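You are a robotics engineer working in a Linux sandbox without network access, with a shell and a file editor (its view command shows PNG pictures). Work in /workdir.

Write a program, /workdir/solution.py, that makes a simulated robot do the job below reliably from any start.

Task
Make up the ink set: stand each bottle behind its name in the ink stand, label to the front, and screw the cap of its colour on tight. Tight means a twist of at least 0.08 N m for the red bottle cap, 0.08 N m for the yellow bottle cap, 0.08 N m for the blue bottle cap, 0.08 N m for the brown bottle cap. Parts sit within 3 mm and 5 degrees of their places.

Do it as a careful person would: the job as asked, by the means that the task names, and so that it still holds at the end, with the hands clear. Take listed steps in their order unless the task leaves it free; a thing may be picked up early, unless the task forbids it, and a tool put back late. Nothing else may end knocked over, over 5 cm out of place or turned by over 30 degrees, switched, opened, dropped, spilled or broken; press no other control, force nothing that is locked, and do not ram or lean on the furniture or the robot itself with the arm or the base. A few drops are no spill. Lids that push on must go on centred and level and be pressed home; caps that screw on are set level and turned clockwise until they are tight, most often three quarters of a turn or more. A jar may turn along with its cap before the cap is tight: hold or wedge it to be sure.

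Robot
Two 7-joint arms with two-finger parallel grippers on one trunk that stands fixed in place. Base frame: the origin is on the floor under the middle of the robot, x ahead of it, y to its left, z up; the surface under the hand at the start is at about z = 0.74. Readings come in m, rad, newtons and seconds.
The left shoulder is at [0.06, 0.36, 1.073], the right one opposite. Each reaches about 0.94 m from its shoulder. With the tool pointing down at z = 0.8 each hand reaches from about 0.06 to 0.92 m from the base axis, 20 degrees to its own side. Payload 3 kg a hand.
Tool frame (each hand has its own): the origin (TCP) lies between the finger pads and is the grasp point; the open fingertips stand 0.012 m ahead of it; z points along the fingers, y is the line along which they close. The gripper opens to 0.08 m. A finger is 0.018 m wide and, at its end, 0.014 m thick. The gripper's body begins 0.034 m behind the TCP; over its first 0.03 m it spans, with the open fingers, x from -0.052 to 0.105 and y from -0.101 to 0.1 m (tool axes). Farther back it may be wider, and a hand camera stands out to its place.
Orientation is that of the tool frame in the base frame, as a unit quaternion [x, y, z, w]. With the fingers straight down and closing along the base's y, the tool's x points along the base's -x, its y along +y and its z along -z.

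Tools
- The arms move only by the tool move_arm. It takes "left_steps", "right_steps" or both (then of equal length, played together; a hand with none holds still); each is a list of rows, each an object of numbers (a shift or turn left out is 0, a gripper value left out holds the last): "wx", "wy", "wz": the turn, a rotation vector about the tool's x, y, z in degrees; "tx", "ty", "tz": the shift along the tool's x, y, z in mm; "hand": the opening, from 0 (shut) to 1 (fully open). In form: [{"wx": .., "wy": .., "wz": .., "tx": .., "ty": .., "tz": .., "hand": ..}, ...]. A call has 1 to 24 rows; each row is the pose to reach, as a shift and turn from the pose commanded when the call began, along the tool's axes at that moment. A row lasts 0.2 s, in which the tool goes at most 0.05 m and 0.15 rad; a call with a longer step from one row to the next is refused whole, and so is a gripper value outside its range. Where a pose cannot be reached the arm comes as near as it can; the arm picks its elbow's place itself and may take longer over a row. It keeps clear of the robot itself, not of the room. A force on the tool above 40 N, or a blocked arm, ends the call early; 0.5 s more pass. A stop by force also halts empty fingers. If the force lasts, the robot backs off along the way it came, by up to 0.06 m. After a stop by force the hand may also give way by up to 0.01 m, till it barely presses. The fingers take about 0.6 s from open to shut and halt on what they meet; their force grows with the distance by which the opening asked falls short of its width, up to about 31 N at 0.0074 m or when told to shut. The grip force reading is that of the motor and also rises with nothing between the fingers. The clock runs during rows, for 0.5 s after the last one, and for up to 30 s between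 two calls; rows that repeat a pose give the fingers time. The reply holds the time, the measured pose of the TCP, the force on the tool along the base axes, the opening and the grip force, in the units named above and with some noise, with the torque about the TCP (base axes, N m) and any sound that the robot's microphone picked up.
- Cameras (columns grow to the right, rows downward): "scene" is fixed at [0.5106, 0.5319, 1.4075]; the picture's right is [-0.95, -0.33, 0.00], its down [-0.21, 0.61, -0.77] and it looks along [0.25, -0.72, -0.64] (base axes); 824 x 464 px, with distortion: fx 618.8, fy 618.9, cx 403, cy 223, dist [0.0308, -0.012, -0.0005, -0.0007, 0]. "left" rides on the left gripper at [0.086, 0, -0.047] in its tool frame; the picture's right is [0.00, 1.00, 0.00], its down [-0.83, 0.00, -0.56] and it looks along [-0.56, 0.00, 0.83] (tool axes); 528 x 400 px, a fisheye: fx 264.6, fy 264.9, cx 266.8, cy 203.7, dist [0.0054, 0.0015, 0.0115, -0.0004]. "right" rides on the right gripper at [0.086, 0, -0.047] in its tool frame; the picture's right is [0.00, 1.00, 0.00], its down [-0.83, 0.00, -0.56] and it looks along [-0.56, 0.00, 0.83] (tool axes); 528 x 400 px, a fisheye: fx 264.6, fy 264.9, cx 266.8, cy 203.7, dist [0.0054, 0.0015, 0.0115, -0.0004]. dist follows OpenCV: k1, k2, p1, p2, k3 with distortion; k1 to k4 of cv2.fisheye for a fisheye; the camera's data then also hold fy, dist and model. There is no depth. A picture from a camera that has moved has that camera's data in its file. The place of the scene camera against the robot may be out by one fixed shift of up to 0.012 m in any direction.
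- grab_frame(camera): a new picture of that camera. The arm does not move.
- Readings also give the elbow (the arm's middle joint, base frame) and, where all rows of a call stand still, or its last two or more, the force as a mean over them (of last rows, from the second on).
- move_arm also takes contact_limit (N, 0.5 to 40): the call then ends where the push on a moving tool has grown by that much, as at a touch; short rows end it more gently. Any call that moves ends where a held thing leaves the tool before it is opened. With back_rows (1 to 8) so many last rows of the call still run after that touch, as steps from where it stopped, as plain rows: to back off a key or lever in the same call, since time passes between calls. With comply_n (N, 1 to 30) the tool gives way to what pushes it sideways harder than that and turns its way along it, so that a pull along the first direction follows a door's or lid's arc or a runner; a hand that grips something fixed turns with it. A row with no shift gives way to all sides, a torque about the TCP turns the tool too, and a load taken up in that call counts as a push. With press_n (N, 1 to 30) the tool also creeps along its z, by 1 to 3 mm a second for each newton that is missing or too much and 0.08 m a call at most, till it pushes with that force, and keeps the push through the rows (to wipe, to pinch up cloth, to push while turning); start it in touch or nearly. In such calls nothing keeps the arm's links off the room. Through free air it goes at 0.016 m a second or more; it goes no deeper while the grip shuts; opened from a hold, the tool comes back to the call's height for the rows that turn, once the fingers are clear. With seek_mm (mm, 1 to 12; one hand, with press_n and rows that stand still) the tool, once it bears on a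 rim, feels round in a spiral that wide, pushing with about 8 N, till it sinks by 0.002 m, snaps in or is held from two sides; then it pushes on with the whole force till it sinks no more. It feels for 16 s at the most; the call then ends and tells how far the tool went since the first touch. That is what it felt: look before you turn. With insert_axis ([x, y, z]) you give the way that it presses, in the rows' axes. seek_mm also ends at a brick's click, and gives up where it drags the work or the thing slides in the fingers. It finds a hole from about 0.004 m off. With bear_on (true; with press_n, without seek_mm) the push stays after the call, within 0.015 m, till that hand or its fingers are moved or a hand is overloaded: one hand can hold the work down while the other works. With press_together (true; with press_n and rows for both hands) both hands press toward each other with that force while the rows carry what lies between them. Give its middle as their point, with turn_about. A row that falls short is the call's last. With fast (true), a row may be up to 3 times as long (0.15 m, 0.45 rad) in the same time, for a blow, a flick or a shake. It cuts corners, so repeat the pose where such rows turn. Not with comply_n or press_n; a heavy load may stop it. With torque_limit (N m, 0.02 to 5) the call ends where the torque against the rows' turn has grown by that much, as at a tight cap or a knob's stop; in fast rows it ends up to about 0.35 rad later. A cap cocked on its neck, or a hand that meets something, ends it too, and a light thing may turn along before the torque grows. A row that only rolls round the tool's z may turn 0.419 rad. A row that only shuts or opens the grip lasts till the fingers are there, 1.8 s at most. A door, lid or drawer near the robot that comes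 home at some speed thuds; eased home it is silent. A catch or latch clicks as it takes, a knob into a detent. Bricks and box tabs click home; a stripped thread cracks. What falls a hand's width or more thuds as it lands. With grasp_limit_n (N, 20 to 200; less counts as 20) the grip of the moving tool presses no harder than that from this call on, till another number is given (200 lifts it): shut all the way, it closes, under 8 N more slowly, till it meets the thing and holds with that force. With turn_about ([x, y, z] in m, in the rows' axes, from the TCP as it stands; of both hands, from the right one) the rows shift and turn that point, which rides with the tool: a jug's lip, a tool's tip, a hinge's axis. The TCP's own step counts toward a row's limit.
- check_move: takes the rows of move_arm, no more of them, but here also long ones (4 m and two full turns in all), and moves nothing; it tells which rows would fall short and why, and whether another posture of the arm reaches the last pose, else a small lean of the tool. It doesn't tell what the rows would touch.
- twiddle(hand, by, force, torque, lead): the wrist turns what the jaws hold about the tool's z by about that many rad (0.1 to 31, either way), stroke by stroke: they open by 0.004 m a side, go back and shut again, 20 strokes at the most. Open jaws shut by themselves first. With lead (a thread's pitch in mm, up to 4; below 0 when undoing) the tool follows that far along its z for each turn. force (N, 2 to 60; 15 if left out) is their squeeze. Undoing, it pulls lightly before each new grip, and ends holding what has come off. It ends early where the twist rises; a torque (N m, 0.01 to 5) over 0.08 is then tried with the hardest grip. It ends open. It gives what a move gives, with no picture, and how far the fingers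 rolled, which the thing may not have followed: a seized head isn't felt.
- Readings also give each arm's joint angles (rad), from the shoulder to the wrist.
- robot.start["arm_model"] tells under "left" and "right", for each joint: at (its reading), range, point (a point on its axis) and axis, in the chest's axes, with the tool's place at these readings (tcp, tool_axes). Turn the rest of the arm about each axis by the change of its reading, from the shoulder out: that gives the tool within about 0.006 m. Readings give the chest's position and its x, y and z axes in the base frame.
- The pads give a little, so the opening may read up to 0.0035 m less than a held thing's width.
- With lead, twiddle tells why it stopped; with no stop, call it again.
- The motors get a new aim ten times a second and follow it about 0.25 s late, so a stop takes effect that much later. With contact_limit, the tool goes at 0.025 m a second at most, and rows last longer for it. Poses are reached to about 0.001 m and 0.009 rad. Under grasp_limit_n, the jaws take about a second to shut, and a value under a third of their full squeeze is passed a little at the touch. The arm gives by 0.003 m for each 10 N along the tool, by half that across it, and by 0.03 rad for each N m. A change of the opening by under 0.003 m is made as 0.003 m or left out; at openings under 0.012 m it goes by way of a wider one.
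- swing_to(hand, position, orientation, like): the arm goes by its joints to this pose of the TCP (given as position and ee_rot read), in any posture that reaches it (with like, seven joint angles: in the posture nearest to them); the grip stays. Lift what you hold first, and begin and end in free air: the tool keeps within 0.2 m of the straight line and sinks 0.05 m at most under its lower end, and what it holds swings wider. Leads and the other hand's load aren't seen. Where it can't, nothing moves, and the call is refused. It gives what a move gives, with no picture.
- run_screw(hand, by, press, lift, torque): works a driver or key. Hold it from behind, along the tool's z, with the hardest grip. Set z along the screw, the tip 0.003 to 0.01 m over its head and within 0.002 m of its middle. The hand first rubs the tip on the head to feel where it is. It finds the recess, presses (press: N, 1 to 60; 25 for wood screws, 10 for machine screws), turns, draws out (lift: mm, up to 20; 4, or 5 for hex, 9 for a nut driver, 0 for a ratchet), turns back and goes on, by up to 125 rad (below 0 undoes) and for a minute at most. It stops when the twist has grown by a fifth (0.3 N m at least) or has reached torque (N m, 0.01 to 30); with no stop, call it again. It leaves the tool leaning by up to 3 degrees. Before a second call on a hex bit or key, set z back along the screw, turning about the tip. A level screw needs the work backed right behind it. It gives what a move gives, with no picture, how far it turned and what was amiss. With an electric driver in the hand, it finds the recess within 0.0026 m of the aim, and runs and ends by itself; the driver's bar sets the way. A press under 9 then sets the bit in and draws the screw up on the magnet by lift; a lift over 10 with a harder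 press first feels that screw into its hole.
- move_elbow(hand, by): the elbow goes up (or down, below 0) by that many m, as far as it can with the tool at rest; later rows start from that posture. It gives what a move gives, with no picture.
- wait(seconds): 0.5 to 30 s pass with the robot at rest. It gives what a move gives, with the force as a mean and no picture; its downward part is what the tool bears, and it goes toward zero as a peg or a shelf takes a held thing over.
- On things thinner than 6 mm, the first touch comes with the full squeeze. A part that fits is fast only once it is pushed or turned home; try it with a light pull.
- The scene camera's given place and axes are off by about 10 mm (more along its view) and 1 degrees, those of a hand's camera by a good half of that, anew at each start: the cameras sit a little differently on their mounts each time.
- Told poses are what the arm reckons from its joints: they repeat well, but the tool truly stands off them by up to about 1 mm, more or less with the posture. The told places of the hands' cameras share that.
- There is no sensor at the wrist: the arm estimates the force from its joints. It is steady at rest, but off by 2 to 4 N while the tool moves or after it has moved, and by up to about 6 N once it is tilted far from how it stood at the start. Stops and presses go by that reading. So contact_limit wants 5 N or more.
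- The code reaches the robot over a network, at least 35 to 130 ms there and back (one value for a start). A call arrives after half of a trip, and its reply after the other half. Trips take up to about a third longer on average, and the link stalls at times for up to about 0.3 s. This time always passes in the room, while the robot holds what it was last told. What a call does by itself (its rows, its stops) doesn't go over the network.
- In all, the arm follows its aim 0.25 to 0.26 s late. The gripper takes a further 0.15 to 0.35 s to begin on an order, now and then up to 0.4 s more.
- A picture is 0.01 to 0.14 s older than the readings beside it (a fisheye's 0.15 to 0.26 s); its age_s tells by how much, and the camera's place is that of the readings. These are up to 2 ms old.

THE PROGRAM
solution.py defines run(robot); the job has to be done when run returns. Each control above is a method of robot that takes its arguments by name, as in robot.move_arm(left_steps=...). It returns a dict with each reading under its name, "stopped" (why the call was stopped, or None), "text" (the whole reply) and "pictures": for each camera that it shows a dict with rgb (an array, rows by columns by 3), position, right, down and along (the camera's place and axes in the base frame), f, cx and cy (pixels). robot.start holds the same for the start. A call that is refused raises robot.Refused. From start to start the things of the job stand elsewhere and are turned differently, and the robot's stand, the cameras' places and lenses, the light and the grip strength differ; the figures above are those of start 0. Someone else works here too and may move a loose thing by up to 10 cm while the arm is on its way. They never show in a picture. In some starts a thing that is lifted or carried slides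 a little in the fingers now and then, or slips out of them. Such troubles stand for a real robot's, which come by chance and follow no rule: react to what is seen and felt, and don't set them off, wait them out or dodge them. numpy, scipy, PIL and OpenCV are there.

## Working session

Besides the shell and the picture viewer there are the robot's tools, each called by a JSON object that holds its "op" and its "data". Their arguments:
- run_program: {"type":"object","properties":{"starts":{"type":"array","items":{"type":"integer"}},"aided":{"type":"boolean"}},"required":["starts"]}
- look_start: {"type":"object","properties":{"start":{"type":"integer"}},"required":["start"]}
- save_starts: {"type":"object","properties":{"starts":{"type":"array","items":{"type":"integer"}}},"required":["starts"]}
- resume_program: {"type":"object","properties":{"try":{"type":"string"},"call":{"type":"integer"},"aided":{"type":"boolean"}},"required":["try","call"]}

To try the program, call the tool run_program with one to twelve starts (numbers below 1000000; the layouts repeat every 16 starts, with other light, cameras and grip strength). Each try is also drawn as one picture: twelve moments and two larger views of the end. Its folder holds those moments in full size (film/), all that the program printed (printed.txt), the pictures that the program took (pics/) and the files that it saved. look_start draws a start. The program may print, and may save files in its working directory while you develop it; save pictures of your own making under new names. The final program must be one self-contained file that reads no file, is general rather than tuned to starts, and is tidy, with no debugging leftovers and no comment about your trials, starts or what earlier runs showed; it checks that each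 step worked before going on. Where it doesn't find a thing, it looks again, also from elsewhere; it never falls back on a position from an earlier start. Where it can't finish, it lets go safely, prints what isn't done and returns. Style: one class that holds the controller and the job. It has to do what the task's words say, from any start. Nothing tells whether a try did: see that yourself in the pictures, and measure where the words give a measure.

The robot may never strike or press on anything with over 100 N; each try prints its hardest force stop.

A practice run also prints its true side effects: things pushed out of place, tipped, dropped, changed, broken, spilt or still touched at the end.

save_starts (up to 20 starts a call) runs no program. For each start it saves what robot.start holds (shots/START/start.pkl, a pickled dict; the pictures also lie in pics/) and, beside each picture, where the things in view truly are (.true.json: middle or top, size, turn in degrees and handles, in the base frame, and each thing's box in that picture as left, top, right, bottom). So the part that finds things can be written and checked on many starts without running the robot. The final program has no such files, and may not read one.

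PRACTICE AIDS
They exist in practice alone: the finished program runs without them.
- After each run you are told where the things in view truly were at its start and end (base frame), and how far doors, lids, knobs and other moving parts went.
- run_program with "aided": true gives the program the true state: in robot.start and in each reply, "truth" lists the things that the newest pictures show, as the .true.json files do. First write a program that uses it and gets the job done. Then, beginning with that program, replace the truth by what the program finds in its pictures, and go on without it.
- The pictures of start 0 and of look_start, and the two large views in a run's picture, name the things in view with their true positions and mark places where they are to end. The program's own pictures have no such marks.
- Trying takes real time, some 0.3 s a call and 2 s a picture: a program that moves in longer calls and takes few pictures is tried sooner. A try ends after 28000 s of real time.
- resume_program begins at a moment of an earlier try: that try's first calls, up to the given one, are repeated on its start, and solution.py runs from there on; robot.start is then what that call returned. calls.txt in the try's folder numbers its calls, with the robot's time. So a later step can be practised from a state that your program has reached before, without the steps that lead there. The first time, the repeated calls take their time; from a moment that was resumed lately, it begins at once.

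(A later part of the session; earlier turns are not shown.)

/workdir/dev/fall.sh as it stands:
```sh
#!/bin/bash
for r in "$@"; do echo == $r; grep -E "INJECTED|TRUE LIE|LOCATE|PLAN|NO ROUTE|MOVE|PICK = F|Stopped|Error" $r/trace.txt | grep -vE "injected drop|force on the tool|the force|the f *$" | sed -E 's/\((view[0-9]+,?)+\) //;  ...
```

{"op": "run_program", "data": {"starts": [217,218,219,220,221,222,224,228], "aided": true}}

```text
start 217: the program ran to its end; ended at 642 s after 326 calls; force stops 0; side effects: none; picture: runs/026_start217/film.png
truly, at the start (base frame, m): madder ink bottle middle [0.738, 0.264, 0.775], turned 104.0 degrees; weld ink bottle middle [0.594, 0.071, 0.775], turned -171.0 degrees; woad ink bottle middle [0.586, 0.157, 0.775], turned -71.0 degrees; walnut ink bottle middle [0.729, 0.185, 0.775], turned -138.0 degrees; red bottle cap middle [0.54, -0.23, 0.748], turned -81.0 degrees; yellow bottle cap middle [0.622, -0.065, 0.748], turned 94.0 degrees; blue bottle cap middle [0.691, -0.271, 0.748], turned -46.0 degrees; brown bottle cap middle [0.57, -0.108, 0.748], turned -76.0 degrees; pine brush head middle [0.75, 0.328, 0.786], turned -90.0 degrees; hemp brush head middle [0.75, 0.369, 0.786], turned -90.0 degrees; flax brush head middle [0.75, 0.41, 0.786], turned -90.0 degrees; heather brush head middle [0.75, 0.451, 0.786], turned -90.0 degrees; brush yoke middle [0.62, 0.42, 0.745], turned -87.0 degrees; rush brush head middle [0.75, 0.492, 0.786], turned -90.0 degrees; ink stand middle [0.73, -0.02, 0.754], turned -90.0 degrees; ink set leaflet middle [0.91, -0.001, 0.873], turned -82.0 degrees
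truly, at the end (base frame, m): madder ink bottle middle [0.731, 0.058, 0.783], turned -90.0 degrees; weld ink bottle middle [0.73, 0.007, 0.783], turned -90.0 degrees; woad ink bottle middle [0.731, -0.045, 0.783], turned -90.0 degrees; walnut ink bottle middle [0.731, -0.098, 0.783], turned -90.0 degrees; red bottle cap middle [0.54, -0.23, 0.748], turned -81.0 degrees; yellow bottle cap middle [0.622, -0.065, 0.748], turned 94.0 degrees; blue bottle cap middle [0.691, -0.271, 0.748], turned -46.0 degrees; brown bottle cap middle [0.57, -0.108, 0.748], turned -76.0 degrees; brush yoke middle [0.62, 0.42, 0.745], turned -87.0 degrees; rush brush head middle [0.75, 0.492, 0.786], turned -90.0 degrees; heather brush head middle [0.75, 0.451, 0.786], turned -90.0 degrees; flax brush head middle [0.75, 0.41, 0.786], turned -90.0 degrees; grooved cheek middle [0.56, -0.685, 0.75], turned -90.0 degrees; hemp brush head middle [0.75, 0.369, 0.786], turned -90.0 degrees; grooved cheek middle [0.608, -0.685, 0.75], turned 90.0 degrees; mould divider middle [0.69, -0.615, 0.75], turned -87.0 degrees
{'SLID ': 0, 'TRUE SLIDE': 0, 'DROPPED': 3, 'NO ROUTE': 0, 'NOT SEEN': 0, 'PICK = False': 1, 'LOOK_FROM': 39, 'LOWER': 8, 'TURN_OVER': 3} Not done: the red cap is not screwed on tight; the yellow cap is not screwed on tight; the blue cap is not screwed on tight; the brown cap is not screwed on tight

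start 218: the program ran to its end; ended at 361 s after 223 calls; force stops 0; side effects: none; picture: runs/026_start218/film.png
truly, at the start (base frame, m): madder ink bottle middle [0.735, 0.281, 0.775], turned -71.0 degrees; weld ink bottle middle [0.674, -0.01, 0.775], turned -103.0 degrees; woad ink bottle middle [0.65, 0.148, 0.775], turned 40.0 degrees; walnut ink bottle middle [0.82, 0.23, 0.775], turned -90.0 degrees; red bottle cap middle [0.6, -0.161, 0.748], turned -115.0 degrees; yellow bottle cap middle [0.692, -0.146, 0.748], turned 71.0 degrees; blue bottle cap middle [0.752, -0.259, 0.748], turned -95.0 degrees; brown bottle cap middle [0.644, -0.218, 0.748], turned -64.0 degrees; ink stand middle [0.78, -0.02, 0.754], turned -90.0 degrees; pine brush head middle [0.8, 0.328, 0.786], turned -90.0 degrees; brush yoke middle [0.67, 0.42, 0.745], turned -87.0 degrees; hemp brush head middle [0.8, 0.369, 0.786], turned -90.0 degrees; mould divider middle [0.74, -0.615, 0.75], turned -87.0 degrees
truly, at the end (base frame, m): madder ink bottle middle [0.781, 0.058, 0.783], turned -90.0 degrees; weld ink bottle middle [0.78, 0.006, 0.783], turned -90.0 degrees; woad ink bottle middle [0.78, -0.046, 0.783], turned -90.0 degrees; walnut ink bottle middle [0.781, -0.098, 0.783], turned -90.0 degrees; red bottle cap middle [0.6, -0.161, 0.748], turned -115.0 degrees; yellow bottle cap middle [0.692, -0.146, 0.748], turned 71.0 degrees; blue bottle cap middle [0.752, -0.259, 0.748], turned -95.0 degrees; brown bottle cap middle [0.644, -0.218, 0.748], turned -64.0 degrees; brush yoke middle [0.67, 0.42, 0.745], turned -87.0 degrees; grooved cheek middle [0.61, -0.685, 0.75], turned -90.0 degrees; grooved cheek middle [0.658, -0.685, 0.75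], turned 90.0 degrees; rush brush head middle [0.8, 0.492, 0.786], turned -90.0 degrees; heather brush head middle [0.8, 0.451, 0.786], turned -90.0 degrees; flax brush head middle [0.8, 0.41, 0.786], turned -90.0 degrees; mould divider middle [0.74, -0.615, 0.75], turned -87.0 degrees; hemp brush head middle [0.8, 0.369, 0.786], turned -90.0 degrees
{'SLID ': 0, 'TRUE SLIDE': 0, 'DROPPED': 3, 'NO ROUTE': 0, 'NOT SEEN': 0, 'PICK = False': 2, 'LOOK_FROM': 9, 'LOWER': 6, 'TURN_OVER': 0} Not done: the red cap is not screwed on tight; the yellow cap is not screwed on tight; the blue cap is not screwed on tight; the brown cap is not screwed on tight

start 219: the program ran to its end; ended at 1311 s after 696 calls; force stops 0; side effects: none; picture: runs/026_start219/film.png
truly, at the start (base frame, m): madder ink bottle middle [0.692, 0.36, 0.775], turned -110.0 degrees; weld ink bottle middle [0.7, 0.142, 0.775], turned 102.0 degrees; woad ink bottle middle [0.66, 0.254, 0.775], turned -92.0 degrees; walnut ink bottle middle [0.724, 0.25, 0.775], turned -108.0 degrees; red bottle cap middle [0.641, -0.197, 0.748], turned -86.0 degrees; yellow bottle cap middle [0.665, 0.038, 0.748], turned -65.0 degrees; blue bottle cap middle [0.721, -0.121, 0.748], turned -122.0 degrees; brown bottle cap middle [0.627, -0.022, 0.748], turned -94.0 degrees; brush yoke middle [0.67, 0.52, 0.745], turned -87.0 degrees; pine brush head middle [0.8, 0.428, 0.786], turned -90.0 degrees; hemp brush head middle [0.8, 0.469, 0.786], turned -90.0 degrees; flax brush head middle [0.8, 0.51, 0.786], turned -90.0 degrees; heather brush head middle [0.8, 0.551, 0.786], turned -90.0 degrees; rush brush head middle [0.8, 0.592, 0.786], turned -90.0 degrees; ink stand middle [0.78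, 0.08, 0.754], turned -90.0 degrees; mould divider middle [0.74, -0.515, 0.75], turned -87.0 degrees
truly, at the end (base frame, m): madder ink bottle middle [0.78, 0.157, 0.783], turned -90.0 degrees; weld ink bottle middle [0.781, 0.105, 0.783], turned -90.0 degrees; woad ink bottle middle [0.722, 0.072, 0.758], turned 75.0 degrees; walnut ink bottle middle [0.78, 0.001, 0.783], turned -90.0 degrees; red bottle cap middle [0.641, -0.197, 0.748], turned -86.0 degrees; yellow bottle cap middle [0.665, 0.038, 0.748], turned -65.0 degrees; blue bottle cap middle [0.721, -0.121, 0.748], turned -122.0 degrees; brown bottle cap middle [0.627, -0.022, 0.748], turned -94.0 degrees; grooved cheek middle [0.61, -0.585, 0.75], turned -90.0 degrees; grooved cheek middle [0.658, -0.585, 0.75], turned 90.0 degrees; mould divider middle [0.74, -0.515, 0.75], turned -87.0 degrees; mould divider middle [0.74, -0.562, 0.75], turned -92.0 degrees; hemp brush head middle [0.8, 0.469, 0.786], turned -90.0 degrees; flax brush head middle [0.8, 0.51, 0.786], turned -90.0 degrees; pine brush head middle [0.8, 0.428, 0.786], turned -90.0 degrees; heather brush head middle [0.8, 0.551, 0.786], turned -90.0 degrees
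{'SLID ': 1, 'TRUE SLIDE': 1, 'DROPPED': 5, 'NO ROUTE': 0, 'NOT SEEN': 0, 'PICK = False': 5, 'LOOK_FROM': 188, 'LOWER': 8, 'TURN_OVER': 3} Not done: the blue bottle is not in its pocket; the red cap is not screwed on tight; the yellow cap is not screwed on tight; the blue cap is not screwed on tight; the brown cap is not screwed on tight

start 220: the program ran to its end; ended at 355 s after 208 calls; force stops 0; side effects: none; picture: runs/026_start220/film.png
truly, at the start (base frame, m): madder ink bottle middle [0.72, 0.286, 0.775], turned -82.0 degrees; weld ink bottle middle [0.784, 0.037, 0.775], turned 145.0 degrees; woad ink bottle middle [0.706, 0.167, 0.775], turned 29.0 degrees; walnut ink bottle middle [0.82, 0.186, 0.775], turned -58.0 degrees; red bottle cap middle [0.698, -0.221, 0.748], turned -116.0 degrees; yellow bottle cap middle [0.825, -0.143, 0.748], turned -105.0 degrees; blue bottle cap middle [0.702, -0.061, 0.748], turned -105.0 degrees; brown bottle cap middle [0.809, -0.09, 0.748], turned -110.0 degrees
truly, at the end (base frame, m): madder ink bottle middle [0.879, 0.109, 0.783], turned -89.0 degrees; weld ink bottle middle [0.88, 0.057, 0.783], turned -90.0 degrees; woad ink bottle middle [0.88, 0.005, 0.783], turned -89.0 degrees; walnut ink bottle middle [0.879, -0.047, 0.783], turned -90.0 degrees; red bottle cap middle [0.698, -0.221, 0.748], turned -116.0 degrees; yellow bottle cap middle [0.825, -0.143, 0.748], turned -105.0 degrees; blue bottle cap middle [0.702, -0.061, 0.748], turned -105.0 degrees; brown bottle cap middle [0.809, -0.09, 0.748], turned -110.0 degrees; grooved cheek middle [0.71, -0.635, 0.75], turned -90.0 degrees; brush yoke middle [0.77, 0.47, 0.745], turned -87.0 degrees; grooved cheek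 middle [0.758, -0.635, 0.75], turned 90.0 degrees
{'SLID ': 1, 'TRUE SLIDE': 1, 'DROPPED': 4, 'NO ROUTE': 0, 'NOT SEEN': 0, 'PICK = False': 0, 'LOOK_FROM': 11, 'LOWER': 4, 'TURN_OVER': 0} Not done: the red cap is not screwed on tight; the yellow cap is not screwed on tight; the blue cap is not screwed on tight; the brown cap is not screwed on tight

start 221: the program ran to its end; ended at 594 s after 342 calls; force stops 0; side effects: none; picture: runs/026_start221/film.png
truly, at the start (base frame, m): madder ink bottle middle [0.605, 0.345, 0.775], turned 37.0 degrees; weld ink bottle middle [0.55, 0.034, 0.775], turned -122.0 degrees; woad ink bottle middle [0.631, 0.199, 0.775], turned -122.0 degrees; walnut ink bottle middle [0.734, 0.272, 0.775], turned -108.0 degrees; red bottle cap middle [0.629, -0.177, 0.748], turned -53.0 degrees; yellow bottle cap middle [0.627, 0.054, 0.748], turned 144.0 degrees; blue bottle cap middle [0.659, -0.038, 0.748], turned -119.0 degrees; brown bottle cap middle [0.561, -0.094, 0.748], turned -116.0 degrees; pine brush head middle [0.75, 0.428, 0.786], turned -90.0 degrees; brush yoke middle [0.62, 0.52, 0.745], turned -87.0 degrees; hemp brush head middle [0.75, 0.469, 0.786], turned -90.0 degrees; flax brush head middle [0.75, 0.51, 0.786], turned -90.0 degrees; heather brush head middle [0.75, 0.551, 0.786], turned -90.0 degrees; rush brush head middle [0.75, 0.592, 0.786], turned -90.0 degrees; ink stand middle [0.73, 0.08, 0.754], turned -90.0 degrees
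truly, at the end (base frame, m): madder ink bottle middle [0.73, 0.157, 0.783], turned -90.0 degrees; weld ink bottle middle [0.73, 0.106, 0.783], turned -90.0 degrees; woad ink bottle middle [0.73, 0.053, 0.783], turned -90.0 degrees; walnut ink bottle middle [0.729, 0.001, 0.783], turned -90.0 degrees; red bottle cap middle [0.629, -0.177, 0.748], turned -53.0 degrees; yellow bottle cap middle [0.589, 0.022, 0.748], turned 176.0 degrees; blue bottle cap middle [0.659, -0.038, 0.748], turned -119.0 degrees; brown bottle cap middle [0.561, -0.094, 0.748], turned -116.0 degrees; grooved cheek middle [0.56, -0.585, 0.75], turned -90.0 degrees; grooved cheek middle [0.608, -0.585, 0.75], turned 90.0 degrees; mould divider middle [0.69, -0.515, 0.75], turned -87.0 degrees; hemp brush head middle [0.75, 0.469, 0.786], turned -90.0 degrees; flax brush head middle [0.75, 0.51, 0.786], turned -90.0 degrees; pine brush head middle [0.75, 0.428, 0.786], turned -90.0 degrees; mould divider middle [0.69, -0.562, 0.75], turned -92.0 degrees; heather brush head middle [0.75, 0.551, 0.786], turned -90.0 degrees
{'SLID ': 0, 'TRUE SLIDE': 0, 'DROPPED': 4, 'NO ROUTE': 0, 'NOT SEEN': 0, 'PICK = False': 1, 'LOOK_FROM': 52, 'LOWER': 9, 'TURN_OVER': 1} Not done: the red cap is not screwed on tight; the yellow cap is not screwed on tight; the blue cap is not screwed on tight; the brown cap is not screwed on tight

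start 222: the program ran to its end; ended at 347 s after 206 calls; force stops 0; side effects: none; picture: runs/026_start222/film.png
truly, at the start (base frame, m): madder ink bottle middle [0.653, 0.148, 0.775], turned -67.0 degrees; weld ink bottle middle [0.667, -0.013, 0.775], turned -16.0 degrees; woad ink bottle middle [0.711, 0.051, 0.775], turned -68.0 degrees; walnut ink bottle middle [0.751, 0.16, 0.775], turned -98.0 degrees; red bottle cap middle [0.621, -0.232, 0.748], turned 45.0 degrees; yellow bottle cap middle [0.709, -0.091, 0.748], turned -24.0 degrees; blue bottle cap middle [0.65, -0.161, 0.748], turned 116.0 degrees; brown bottle cap middle [0.702, -0.299, 0.748], turned -114.0 degrees; brush yoke middle [0.67, 0.37, 0.745], turned -87.0 degrees; pine brush head middle [0.8, 0.278, 0.786], turned -90.0 degrees; hemp brush head middle [0.8, 0.319, 0.786], turned -90.0 degrees; flax brush head middle [0.8, 0.36, 0.786], turned -90.0 degrees; heather brush head middle [0.8, 0.401, 0.786], turned -90.0 degrees; mould divider middle [0.74, -0.665, 0.75], turned -87.0 degrees; rush brush head middle [0.8, 0.442, 0.786], turned -90.0 degrees
truly, at the end (base frame, m): madder ink bottle middle [0.78, 0.008, 0.783], turned -90.0 degrees; weld ink bottle middle [0.781, -0.044, 0.783], turned -90.0 degrees; woad ink bottle middle [0.781, -0.096, 0.783], turned -90.0 degrees; walnut ink bottle middle [0.78, -0.148, 0.783], turned -89.0 degrees; red bottle cap middle [0.621, -0.232, 0.748], turned 45.0 degrees; yellow bottle cap middle [0.709, -0.091, 0.748], turned -24.0 degrees; blue bottle cap middle [0.65, -0.161, 0.748], turned 116.0 degrees; brown bottle cap middle [0.702, -0.299, 0.748], turned -114.0 degrees; brush yoke middle [0.67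, 0.37, 0.745], turned -87.0 degrees; rush brush head middle [0.8, 0.442, 0.786], turned -90.0 degrees; heather brush head middle [0.8, 0.401, 0.786], turned -90.0 degrees; grooved cheek middle [0.61, -0.735, 0.75], turned -90.0 degrees; flax brush head middle [0.8, 0.36, 0.786], turned -90.0 degrees; grooved cheek middle [0.658, -0.735, 0.75], turned 90.0 degrees; mould divider middle [0.74, -0.665, 0.75], turned -87.0 degrees; hemp brush head middle [0.8, 0.319, 0.786], turned -90.0 degrees
{'SLID ': 0, 'TRUE SLIDE': 0, 'DROPPED': 4, 'NO ROUTE': 0, 'NOT SEEN': 0, 'PICK = False': 0, 'LOOK_FROM': 7, 'LOWER': 5, 'TURN_OVER': 0} Not done: the red cap is not screwed on tight; the yellow cap is not screwed on tight; the blue cap is not screwed on tight; the brown cap is not screwed on tight

start 224: the program ran to its end; ended at 1020 s after 530 calls; force stops 0; side effects: none; picture: runs/026_start224/film.png
truly, at the start (base frame, m): madder ink bottle middle [0.744, 0.178, 0.775], turned -94.0 degrees; weld ink bottle middle [0.694, -0.018, 0.775], turned 112.0 degrees; woad ink bottle middle [0.675, 0.059, 0.775], turned -84.0 degrees; walnut ink bottle middle [0.821, 0.181, 0.775], turned 19.0 degrees; red bottle cap middle [0.698, -0.299, 0.748], turned -114.0 degrees; yellow bottle cap middle [0.702, -0.152, 0.748], turned 76.0 degrees; blue bottle cap middle [0.78, -0.23, 0.748], turned -58.0 degrees; brown bottle cap middle [0.753, -0.144, 0.748], turned -75.0 degrees; brush yoke middle [0.72, 0.37, 0.745], turned -87.0 degrees; pine brush head middle [0.85, 0.278, 0.786], turned -90.0 degrees; hemp brush head middle [0.85, 0.319, 0.786], turned -90.0 degrees; flax brush head middle [0.85, 0.36, 0.786], turned -90.0 degrees; heather brush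 head middle [0.85, 0.401, 0.786], turned -90.0 degrees; rush brush head middle [0.85, 0.442, 0.786], turned -90.0 degrees
truly, at the end (base frame, m): madder ink bottle middle [0.811, 0.11, 0.758], turned 96.0 degrees; weld ink bottle middle [0.831, -0.044, 0.783], turned -89.0 degrees; woad ink bottle middle [0.831, -0.095, 0.783], turned -90.0 degrees; walnut ink bottle middle [0.779, 0.216, 0.763], turned 11.0 degrees; red bottle cap middle [0.698, -0.299, 0.748], turned -114.0 degrees; yellow bottle cap middle [0.702, -0.152, 0.748], turned 76.0 degrees; blue bottle cap middle [0.78, -0.23, 0.748], turned -58.0 degrees; brown bottle cap middle [0.753, -0.144, 0.748], turned -75.0 degrees; brush yoke middle [0.72, 0.37, 0.745], turned -87.0 degrees; grooved cheek middle [0.66, -0.735, 0.75], turned -90.0 degrees; rush brush head middle [0.85, 0.442, 0.786], turned -90.0 degrees; heather brush head middle [0.85, 0.401, 0.786], turned -90.0 degrees; grooved cheek middle [0.708, -0.735, 0.75], turned 90.0 degrees
{'SLID ': 0, 'TRUE SLIDE': 0, 'DROPPED': 4, 'NO ROUTE': 0, 'NOT SEEN': 0, 'PICK = False': 4, 'LOOK_FROM': 155, 'LOWER': 2, 'TURN_OVER': 0} Not done: the red bottle is not in its pocket; the brown bottle is not in its pocket; the red cap is not screwed on tight; the yellow cap is not screwed on tight; the blue cap is not screwed on tight; the brown cap is not screwed on tight

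start 228: the program ran to its end; ended at 2578 s after 1216 calls; force stops 0; side effects: none; picture: runs/026_start228/film.png
truly, at the start (base frame, m): madder ink bottle middle [0.605, 0.35, 0.775], turned -76.0 degrees; weld ink bottle middle [0.616, 0.178, 0.775], turned -154.0 degrees; woad ink bottle middle [0.67, 0.283, 0.775], turned 68.0 degrees; walnut ink bottle middle [0.803, 0.372, 0.775], turned -100.0 degrees; red bottle cap middle [0.62, -0.06, 0.748], turned -63.0 degrees; yellow bottle cap middle [0.612, 0.05, 0.748], turned -112.0 degrees; blue bottle cap middle [0.755, -0.116, 0.748], turned -41.0 degrees; brown bottle cap middle [0.691, 0.008, 0.748], turned -58.0 degrees; brush yoke middle [0.67, 0.57, 0.745], turned -87.0 degrees; pine brush head middle [0.8, 0.478, 0.786], turned -90.0 degrees; hemp brush head middle [0.8, 0.519, 0.786], turned -90.0 degrees; flax brush head middle [0.8, 0.56, 0.786], turned -90.0 degrees
truly, at the end (base frame, m): madder ink bottle middle [0.715, 0.204, 0.758], turned -180.0 degrees; weld ink bottle middle [0.66, 0.173, 0.758], turned -128.0 degrees; woad ink bottle middle [0.781, 0.105, 0.783], turned -89.0 degrees; walnut ink bottle middle [0.78, 0.052, 0.783], turned -90.0 degrees; red bottle cap middle [0.62, -0.06, 0.748], turned -63.0 degrees; yellow bottle cap middle [0.612, 0.05, 0.748], turned -112.0 degrees; blue bottle cap middle [0.755, -0.116, 0.748], turned -41.0 degrees; brown bottle cap middle [0.691, 0.008, 0.748], turned -58.0 degrees; grooved cheek middle [0.61, -0.535, 0.75], turned -90.0 degrees; grooved cheek middle [0.658, -0.535, 0.75], turned 90.0 degrees; mould divider middle [0.74, -0.465, 0.75], turned -87.0 degrees; mould divider middle [0.74, -0.512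, 0.75], turned -92.0 degrees; mould divider middle [0.74, -0.559, 0.75], turned -88.0 degrees; pine brush head middle [0.8, 0.478, 0.786], turned -90.0 degrees; hemp brush head middle [0.8, 0.519, 0.786], turned -90.0 degrees; mould divider middle [0.74, -0.606, 0.75], turned -94.0 degrees
{'SLID ': 0, 'TRUE SLIDE': 0, 'DROPPED': 4, 'NO ROUTE': 0, 'NOT SEEN': 0, 'PICK = False': 7, 'LOOK_FROM': 361, 'LOWER': 9, 'TURN_OVER': 36} Not done: the red bottle is not in its pocket; the yellow bottle is not in its pocket; the red cap is not screwed on tight; the yellow cap is not screwed on tight; the blue cap is not screwed on tight; the brown cap is not screwed on tight
```

```bash
cd /workdir && W=120 N=200 dev/fall.sh runs/026_start219 | grep -v "PLAN\|PICK" | uniq -f1 | head -28;  W=120 N=200 dev/fall.sh runs/026_start224 | grep -v "PLAN\|PICK" | head -14; W=120 N=200 dev/fall.sh runs/026_start228 | grep -v "PLAN\|PICK" | head -24; grep -h INJECTED runs/026_*/trace.txt | sed -E 's/.*hand (\[.*\]) \[\(array\((.*)\), ([0-9]+), .*/\2 \3/; s/\.[0-9]//g; s/ +/ /g' | tr '\n' ';'
```

```text
== runs/026_start219
 99 INJECTED yellow hand [-15 29 895. ] [(([-102, 41, 758. ]), 90, -90)]
 124 TRUE LIE yellow [19, 20, 21, 22] [([0.678, 0.122, 0.758], 90, -90)]
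 124 LOC ([714 118. 766],az 176 tilt 95)
 152 TRUE LIE yellow [23, 24, 25, 26] [([0.678, 0.122, 0.758], 90, -90)]
 152 LOC ([714. 122 761],az 180 tilt 91)
 152 RIGHT turn(left [641. 122 759 -0. 40. 180. ] -> [700 120 813. -45. 45. 0. ])
 247 INJECTED brown hand [-19 31 854] [(([-78, 96, 760. ]), 103, -98)]
 275 TRUE LIE brown [42, 43, 44, 45] [([0.702, 0.177, 0.76], 103, -98)]
 275 LOC None
 383 INJECTED blue hand [-14 19 854] [(([-67, 3, 758. ]), 90, 92)]
 409 TRUE LIE blue [74, 75, 76, 77] [([0.713, 0.084, 0.758], 90, 92)]
 409 LOC ([733 112 774],az -126 tilt 103)
 436 TRUE LIE blue [78, 79, 80, 81] [([0.713, 0.084, 0.758], 90, 92)]
 436 LOC ([733 112 755. ],az -126 tilt 86)
 436 RIGHT None
 551 INJECTED red hand [ -1 77 852] [(([-13, 81, 803. ]), 0, -91)]
 577 TRUE LIE red [110, 111, 112, 113] [([0.767, 0.162, 0.803], 0, -91)]
 577 LOC ([766 158 768],az 73 tilt 3)
 700 TRUE LIE blue [133, 134, 135, 136] [([0.722, 0.072, 0.758], 90, 75)]
 700 LOC ([731 104 778],az -108 tilt 106)
 700 RIGHT None
 855 TRUE LIE brown [164, 165, 166, 167] [([0.71, 0.166, 0.762], 90, -104)]
 855 LOC ([744 156 774],az 165 tilt 100)
 883 TRUE LIE brown [168, 169, 170, 171] [([0.71, 0.166, 0.762], 90, -104)]
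 883 LOC ([744 158 765],az 167 tilt 92)
 883 RIGHT turn(left [673 175 763 -13 35. 180. ] -> [700 119 813. -60. 45. 0. ])
 909 MOVE left False [700 119 838. -60. 45. 0. ] err [-26 54 -7] [ 78 -58 -107. ] F [1, -0, -0] Tz 0.05 op 0 stopped in 
== runs/026_start224
 120 INJECTED blue hand [-11 -10 853] [(([-55, 49, 775. ]), 0, -88)]
 154 INJECTED red hand [ -1 77 854] [(([-19, 190, 758. ]), 90, 87)]
 182 TRUE LIE red [27, 28, 29, 30] [([0.809, 0.121, 0.758], 90, 87)]
 182 LOC None
 339 TRUE LIE red [63, 64, 65, 66] [([0.809, 0.121, 0.758], 90, 87)]
 339 LOC None
 467 TRUE LIE red [94, 95, 96, 97] [([0.809, 0.121, 0.758], 90, 87)]
 467 LOC None
 594 TRUE LIE red [125, 126, 127, 128] [([0.809, 0.121, 0.758], 90, 87)]
 594 LOC None
 724 INJECTED yellow hand [-139 59 894] [(([-139, 58, 775. ]), 0, -132)]
 792 INJECTED brown hand [-71 183 894] [(([-52, 285, 763. ]), 90, 11)]
 820 TRUE LIE brown [171, 172, 173, 174] [([0.779, 0.216, 0.763], 90, 11)]
== runs/026_start228
 105 INJECTED yellow hand [ -0 26 851] [(([-107, 48, 758. ]), 90, -107)]
 131 TRUE LIE yellow [21, 22, 23, 24] [([0.674, 0.18, 0.758], 90, -107)]
 131 LOC ([707. 177 787],az 167 tilt 115)
 158 TRUE LIE yellow [25, 26, 27, 28] [([0.674, 0.18, 0.758], 90, -107)]
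 158 LOC ([709 171 759],az 164 tilt 91)
 158 RIGHT None
 276 INJECTED red hand [ 0 78 853] [(([-67, 71, 758. ]), 90, 139)]
 301 TRUE LIE red [57, 58, 59, 60] [([0.714, 0.203, 0.758], 90, 139)]
 301 LOC ([748 206 777],az -178 tilt 106)
 329 TRUE LIE red [61, 62, 63, 64] [([0.714, 0.203, 0.758], 90, 139)]
 329 LOC ([747 204 780],az -180 tilt 109)
 329 RIGHT None
 446 INJECTED brown hand [-37. -38. 852] [(([-66, -5, 775. ]), 0, -99)]
 536 INJECTED blue hand [-103 157 824] [(([-104, 157, 775. ]), 0, -175)]
 595 TRUE LIE yellow [119, 120, 121, 122] [([0.664, 0.175, 0.758], 90, -127)]
 595 LOC ([690 151 754],az 140 tilt 86)
 595 RIGHT turn(left [658 178 757 -40. 15. 0. ] -> [674 152 758. 0. 20. 0. ])
 629 TRUE LIE yellow [123, 124, 125, 126] [([0.664, 0.175, 0.758], 90, -127)]
 629 LOC ([690 152 754],az 141 tilt 86)
 629 RIGHT turn(left [658 178 757 -39 15. 0. ] -> [674 152 758. 0. 20. 0. ])
 663 TRUE LIE yellow [127, 128, 129, 130] [([0.664, 0.175, 0.758], 90, -127)]
 663 LOC ([689 150 754],az 139 tilt 86)
 663 RIGHT turn(left [658. 178 757 -41 15. 0. ] -> [674 152 758. 0. 20. 0. ])
[ 25, 46, 791. ] 90;[ -0, 39. , 785. ] 56;[ 3., 190., 775.] 0;[ -0, 26. , 783. ] 0;[-134, 90, 775. ] 0;[-83, 48, 775. ] 0;[-102, 41, 758. ] 90;[-78, 96, 760. ] 103;[-67, 3, 758. ] 90;[-13, 81, 803. ] 0;[ -1, 134, 784. ] 0;[-99. , 2, 775. ] 0;[-142, 94, 775. ] 0;[-113, 103, 775. ] 0;[-145, 31, 775. ] 0;[-103, 29, 758. ] 90;[-24, -71, 803. ] 0;[-63. , 88, 775. ] 0;[-29, 31. , 803. ] 0;[-149. , -18, 775. ] 0;[-112, 157, 775. ] 0;[-102, 155, 775. ] 0;[-55, 49, 775. ] 0;[-19, 190, 758. ] 90;[-139, 58, 775. ] 0;[-52, 285, 763. ] 90;[-107, 48, 758. ] 90;[-67, 71, 758. ] 90;[-66, -5, 775. ] 0;[-104, 157, 775. ] 0;
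```

```bash
cd /workdir && ls && cat build.sh && wc -l src/*.py && cat src/a_head.py
```

```text
build.sh
dev
pics
runs
shots
show_truth.py
solution.py
src
src_v22
start0
#!/bin/bash
cd /workdir
cat src/a_head.py src/b_see.py src/c_move.py src/d_job.py > dev/inkv.py
if [ "$1" = final ]; then cat dev/inkv.py src/e_run.py > solution.py; else cat dev/inkv.py dev/devtail.py > solution.py; [ -n "$1" ] && echo "$1" >> solution.py; fi
python -c "import solution"
  298 src/a_head.py
  453 src/b_see.py
  333 src/c_move.py
  483 src/d_job.py
    4 src/e_run.py
 1571 total
"""Make up the ink set: stand four bottles in their pockets and screw their caps on.

Lengths are in metres and angles in degrees. A hand pose is the array
[x, y, z, azimuth, lean, roll]: the fingers point down, are leant outward by `lean`
toward `azimuth`, and `roll` (0 or 180) puts the camera behind or ahead of them.
A box is an array of four rows: its middle and its three half axes.
"""
from itertools import permutations, product
from types import SimpleNamespace

import cv2
import numpy as np
from scipy.ndimage import gaussian_filter, maximum_filter
from scipy.spatial.transform import Rotation

ARMS = {"left": 1, "right": -1}
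SHOULDERS = {arm: np.array([0.06, 0.36 * side, 1.073]) for arm, side in ARMS.items()}
COLOURS = ("red", "yellow", "blue", "brown")

BENCH = 0.740
STAND_TOP = BENCH + 0.028
POCKET_FLOOR = BENCH + 0.008
POCKET_WIDTH = 0.037
POCKET_PITCH = 0.052
BOTTLE_HEIGHT = 0.070
SHOULDER_HEIGHT = 0.056
NECK_RADIUS = 0.011
CAP_RADIUS = 0.014
CAP_HEIGHT = 0.016
CAP_BEVEL = 0.0006
CAP_RESTING = POCKET_FLOOR + 0.063
CAP_HOME = POCKET_FLOOR + 0.057
THREAD_PITCH = 0.003

# A spread tells how freely a fit may shift a thing (ahead, across, up) and turn it (about these).
ON_BENCH = (0.001, 0.003, 0.0005, 0, 0, 4)
AT_HOME = (0.0007, 0.0007, 0.0015, 0, 0, 2)
# Per kind of thing: the height of the fingertips over its foot when it is gripped, the opening
# for coming and going, the opening that is read while it is held, its spread in the fingers,
# and the least tilt in them that a picture tells for sure.
GRIPS = {
    "bottle": SimpleNamespace(tips=0.0565, opening=0.042, width=0.019,
                              spread=(0.002, 0.0007, 0.002, 0, 0, 4), tilt=3),
    "cap": SimpleNamespace(tips=0.002, opening=0.046, width=0.027,
                           spread=(0.0008, 0.0007, 0.0012, 0, 0, 0), tilt=7),
}
# Radius, foot and top of what is round on them: a bottle's white stopper, a cap as a whole.
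CYLINDERS = {"bottle": (0.00735, SHOULDER_HEIGHT, BOTTLE_HEIGHT),
             "cap": (0.01385, 0.0004, CAP_HEIGHT)}
# A load counts as seated when it comes to rest no farther than this above its place.
SEATED = 0.0035
STROKE_OPENING = 0.037
# A toppled bottle is laid straight by its body and stood up by its neck: the grips' distances
# from its foot, and the opening for both.
BY_BODY, BY_NECK, WIDE_OPENING = (0.042, 0.034, 0.05), 0.073, 0.05
CLEARANCE = 0.0025
LEANS = (0, 8, 15, 21, 27, 33, 39, 44)
TOUCH = 7
# The twist in N m that a cap has to bear to count as tight, with a margin over the 0.08 asked.
TIGHT = 0.11
TRIES = 8
# How far a load may sink in the fingers; it is carried that much clear of what lies below.
SAG = 0.014
# Offsets ahead of the hand and across it for one try after another at a pocket or neck.
NUDGES = 0.0013 * np.array([(0, 0, 0), (0, 0, 0), (1, 0, 0), (-1, 0, 0), (0, 1, 0), (0, -1, 0),
                            (2, 0, 0), (-2, 0, 0)])
# Small turns and shifts that ease a bottle past the rim of its pocket.
EASING = np.array([(x, y, -0.002, turn, 0, 0) for x, y, turn in (
    (0, 0, 2.5), (0, 0, -2.5), (0.001, 0, 0), (0, 0.001, 0), (-0.001, 0, 0), (0, -0.001, 0),
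    (0, 0, 0))])

# A tone is a colour against the grey of the bench, in logarithms:
# its brightness, red less green, and green less blue.
TONES = {
    "bottle": {"red": (-0.8, 0.65, 0.13), "yellow": (-0.5, 0.18, 0.88),
               "blue": (-0.8, -0.13, -0.23), "brown": (-1.0, 0.16, 0.21)},
    "cap": {"red": (-0.45, 0.95, 0.08), "yellow": (0.0, 0.2, 1.25),
            "blue": (-0.37, -0.24, -0.41), "brown": (-0.58, 0.27, 0.19)},
}


def unit(vectors):
    return vectors / (np.linalg.norm(vectors, axis=-1, keepdims=True) + 1e-12)


def wrap(angle):
    return (angle + 180) % 360 - 180


def bearing(vectors):
    return np.degrees(np.arctan2(vectors[..., 1], vectors[..., 0]))


def raised(pose, height):
    return pose + np.array([0, 0, height, 0, 0, 0])


def orientation(poses):
    angles = poses[..., 3:] * (1, -1, 1) + (0, 180, 0)
    return Rotation.from_euler("ZYZ", angles, degrees=True).as_matrix()


def between(poses, step, turn):
    """Poses along the straight lines through the given ones, the first left out."""
    path = []
    for start, end in zip(poses, poses[1:]):
        change = end - start
        count = int(max(np.linalg.norm(change[:3]) / step, abs(change[3:]).sum() / turn)) + 1
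        path.extend(np.linspace(start, end, count + 1)[1:])


def turn_z(angle):
    cos, sin = np.cos(np.radians(angle)), np.sin(np.radians(angle))
    return np.array([[cos, -sin, 0], [sin, cos, 0], [0, 0, 1]])


def tipped(azimuth, tilt):
    """Axes whose z is tilted from upright toward the azimuth, with y level."""
    angles = np.stack(np.broadcast_arrays(azimuth, tilt), -1)
    return Rotation.from_euler("ZY", angles, degrees=True).as_matrix()


def lattice(xs, ys, zs):
    """All points with these coordinates; a single value makes no axis of the result."""
    return np.stack(np.meshgrid(xs, ys, zs, indexing="ij"), -1).squeeze()


def box(low, high):
    low, high = np.array(low), np.array(high)
    return np.vstack([(low + high) / 2, np.diag(high - low) / 2])


def drum(radius, low, high):
    """Four boxes that together make an eight-sided prism round an upright cylinder."""
    side = radius * np.tan(np.pi / 8)
    slab = box((-radius, -side, low), (radius, side, high))
    return np.array([slab @ turn_z(angle) for angle in (0, 45, 90, 135)])


def moved(boxes, place, axes):
    """The boxes carried to a place and turned; several places give several sets."""
    turned = np.asarray(boxes) @ np.swapaxes(axes, -1, -2)[..., None, :, :]
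    return turned + place[..., None, None, :] * [[1], [0], [0], [0]]


def separation(sets, others):
    """For each set of boxes, a lower bound of its distance from the other boxes."""
    mine, theirs = np.broadcast_arrays(sets[:, :, None], others)
    apart = theirs[..., 0, :] - mine[..., 0, :]
    halves = np.concatenate([mine[..., 1:, :], theirs[..., 1:, :]], -2)

    def gap(ways, apart, halves):
        extent = abs(ways @ np.swapaxes(halves, -1, -2)).sum(-1)
        return (abs(ways @ apart[..., None])[..., 0] - extent).max(-1)

    gaps = gap(unit(halves), apart, halves)
    near = gaps < 0.02
    crossed = np.cross(halves[near][:, :3, None], halves[near][:, None, 3:]).reshape(-1, 9, 3)
    gaps[near] = np.maximum(gaps[near], gap(unit(crossed), apart[near], halves[near]))
    return gaps.min((1, 2))


def rectangle(middle, half_a, half_b, inset, step=0.003):
    """Points on a rectangle's sides, each with its tangent and its outward direction."""
    half_a, half_b, sides = np.array(half_a), np.array(half_b), []
    for out, along in ((half_a, half_b), (-half_a, half_b), (half_b, half_a), (-half_b, half_a)):
        length = np.linalg.norm(along)
        for share in np.linspace(-1, 1, 4 + int(length / step)) * (1 - inset / length):
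            sides.append([middle + out + share * along, unit(along), unit(out)])
    return np.array(sides)


def line(start, end, outward):
    """Points on the middle part of a line, each with its tangent and the outward direction."""
    points = np.linspace(start, end, 9)[2:-2]
    return np.stack(np.broadcast_arrays(points, unit(points[1] - points[0]), outward), 1)


def arc(radius, height, angles):
    """Points on a level circle, each with its tangent and its outward direction."""
    out = np.stack([np.cos(angles), np.sin(angles), 0 * angles], -1)
    return np.stack([radius * out + (0, 0, height), np.cross((0, 0, 1), out), out], 1)


def silhouette(kind, eye):
    """The outline of a stopper or a cap as it shows from the eye, with a cap's near top edge."""
    radius, low, high = CYLINDERS[kind]
    toward = np.arctan2(eye[1], eye[0])
    flank = np.arccos(min(radius / (np.hypot(*eye[:2]) + 1e-9), 1))
    sides = arc(radius, 0, toward + np.repeat([flank, -flank], 4))
    sides[:, 0, 2] = np.tile(np.linspace(low + 0.003, high - 0.003, 4), 2)
    sides[:, 1] = (0, 0, 1)
    near = toward + flank * np.linspace(-0.9, 0.9, 14)
    far = toward + np.pi + (np.pi - flank) * np.linspace(-0.9, 0.9, 14)
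    rim = far if eye[2] > high else near
    if kind == "cap":
        top = arc(radius - CAP_BEVEL, high, np.append(rim, near))
    else:
        top = arc(radius, high, rim)
    if eye[2] <= high:
        top[:, 2] = (0, 0, 1)
    return np.vstack([sides, arc(radius, low, near), top])


def placed(edges, place, axes):
    result = edges @ axes.T
    result[:, 0] += place
    return result


STAND_EDGES = np.vstack(
    [rectangle((0, 0, 0), (0.0298, 0, 0), (0, 0.111, 0), 0.0015)]
    + [rectangle((0, slot * POCKET_PITCH, 0), (POCKET_WIDTH / 2, 0, 0),
                 (0, POCKET_WIDTH / 2, 0), 0.003) * [[1], [1], [-1]]
       for slot in (1.5, 0.5, -0.5, -1.5)])
LABEL_EDGES = rectangle((-0.018, 0, 0.0373), (0, 0.01412, 0), (0, 0, 0.00785), 0.0015, 0.0015)
# The outline of the dark pad on a shut finger, in the tool's frame.
PAD_EDGES = np.vstack([
    line((-0.0074, 0.00764, -0.00634), (0.0102, 0.00874, -0.00492), (0, -0.5, 1)),
    line((0.0102, 0.00874, -0.00492), (0.00715, 0.00985, 0.01074), (0, -1, 0)),
    line((0.00715, 0.00985, 0.01074), (0.0061, 0.001, 0.01136), (0, 0, -1)),
    line((-0.0074, 0.00764, -0.00634), (-0.0109, 0.0009, -0.0046), (1, 0, 1))])


class InkSetJob:
    """The controller of both arms and the job itself."""

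    def __init__(self, robot):
        self.robot = robot
        self.state = robot.start
        self.aim = {arm: self.tool(arm) for arm in ARMS}
        self.pose = {arm: np.array([*place, bearing(-axes[:, 0]), 0, 0])
                     for arm, (place, axes) in self.aim.items()}
        self.mount = {arm: np.zeros(6) for arm in ARMS}
        self.grey = {}
        self.stand = None
        self.leaflet = None
        self.slots = {}
        self.things = {
            (kind, colour): SimpleNamespace(kind=kind, colour=colour, stage="loose", foot=None,
                                            heading=None, seen_from=np.inf, fell_at=None, tries=0)
            for kind, colour in product(GRIPS, COLOURS)}
        self.held = None

    # ---------------------------------------------------------------- the scene as boxes

    def on_stand(self, points):
        """From the stand's frame (x to its back, y to its left, z from the floor) to the base."""
        return np.asarray(points) @ turn_z(self.stand[3]).T + (*self.stand[:2], 0)

    def off_stand(self, points):
        return (points - np.array([*self.stand[:2], 0])) @ turn_z(self.stand[3])

    def pocket(self, colour, height):
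        return self.on_stand((0, self.slots[colour] * POCKET_PITCH, height))

    @staticmethod
    def hand_boxes(opening):
        """Fingers, body and, last of all, the camera, in the tool's frame."""
        half = opening / 2
        finger = np.array([box((-0.009, half, -0.012), (0.009, half + 0.0145, 0.012)),
                           box((-0.009, half + 0.008, -0.017), (0.009, half + 0.02, -0.01)),
                           box((-0.0105, half + 0.009, -0.036), (0.0105, half + 0.026, -0.016))])
        return np.array([*finger, *finger * (1, -1, 1),
                         box((-0.053, -0.102, -0.13), (0.033, 0.102, -0.034)),
                         box((0.033, -0.025, -0.09), (0.107, 0.025, -0.034))])

    @staticmethod
    def thing_boxes(thing, spare=0.0):
        """A bottle or cap in its own frame, whose origin is the middle of its foot."""
        if thing.kind == "cap":
            return drum(CAP_RADIUS + spare, 0, CAP_HEIGHT + spare)
        half = spare + (0.0255 if thing.heading is None else 0.018)
        return np.array([box((-half, -half, 0), (half, half, SHOULDER_HEIGHT + spare)),
                         *drum(NECK_RADIUS + spare, SHOULDER_HEIGHT, BOTTLE_HEIGHT + spare)])

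    def obstacles(self, without=(), spare=0.003):
        """The bench, what is fixed on it, and the bottles and caps whose places are known."""
        fixed = [box((-0.3, -1, 0.6), (0.5, 1, BENCH - 0.002)),
                 box((-0.03, -0.111, BENCH), (0.03, 0.111, STAND_TOP)),
                 box((-0.046, 0.096, BENCH), (0.046, 0.142, POCKET_FLOOR)),
                 box((-0.046, -0.142, BENCH), (0.046, -0.096, POCKET_FLOOR)),
                 box((-0.005, 0.33, BENCH), (0.06, 0.8, BENCH + 0.085))]
        boxes = [moved(fixed, self.on_stand((0, 0, 0)), turn_z(self.stand[3]))]
        if self.leaflet is not None:
            boxes.append(self.leaflet)
        for thing in self.things.values():
            if thing.foot is None or thing.stage == "held" or any(thing is t for t in without):
                continue
            if thing.stage == "loose":
                boxes.append(moved(self.thing_boxes(thing, spare), thing.foot,
                                   turn_z(thing.heading or 0)))
            else:
                height = CAP_HOME if thing.stage == "tight" else thing.foot[2]
                boxes.append(moved(self.thing_boxes(thing), self.pocket(thing.colour, height),
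                                   turn_z(self.stand[3])))
        return np.vstack(boxes)
```

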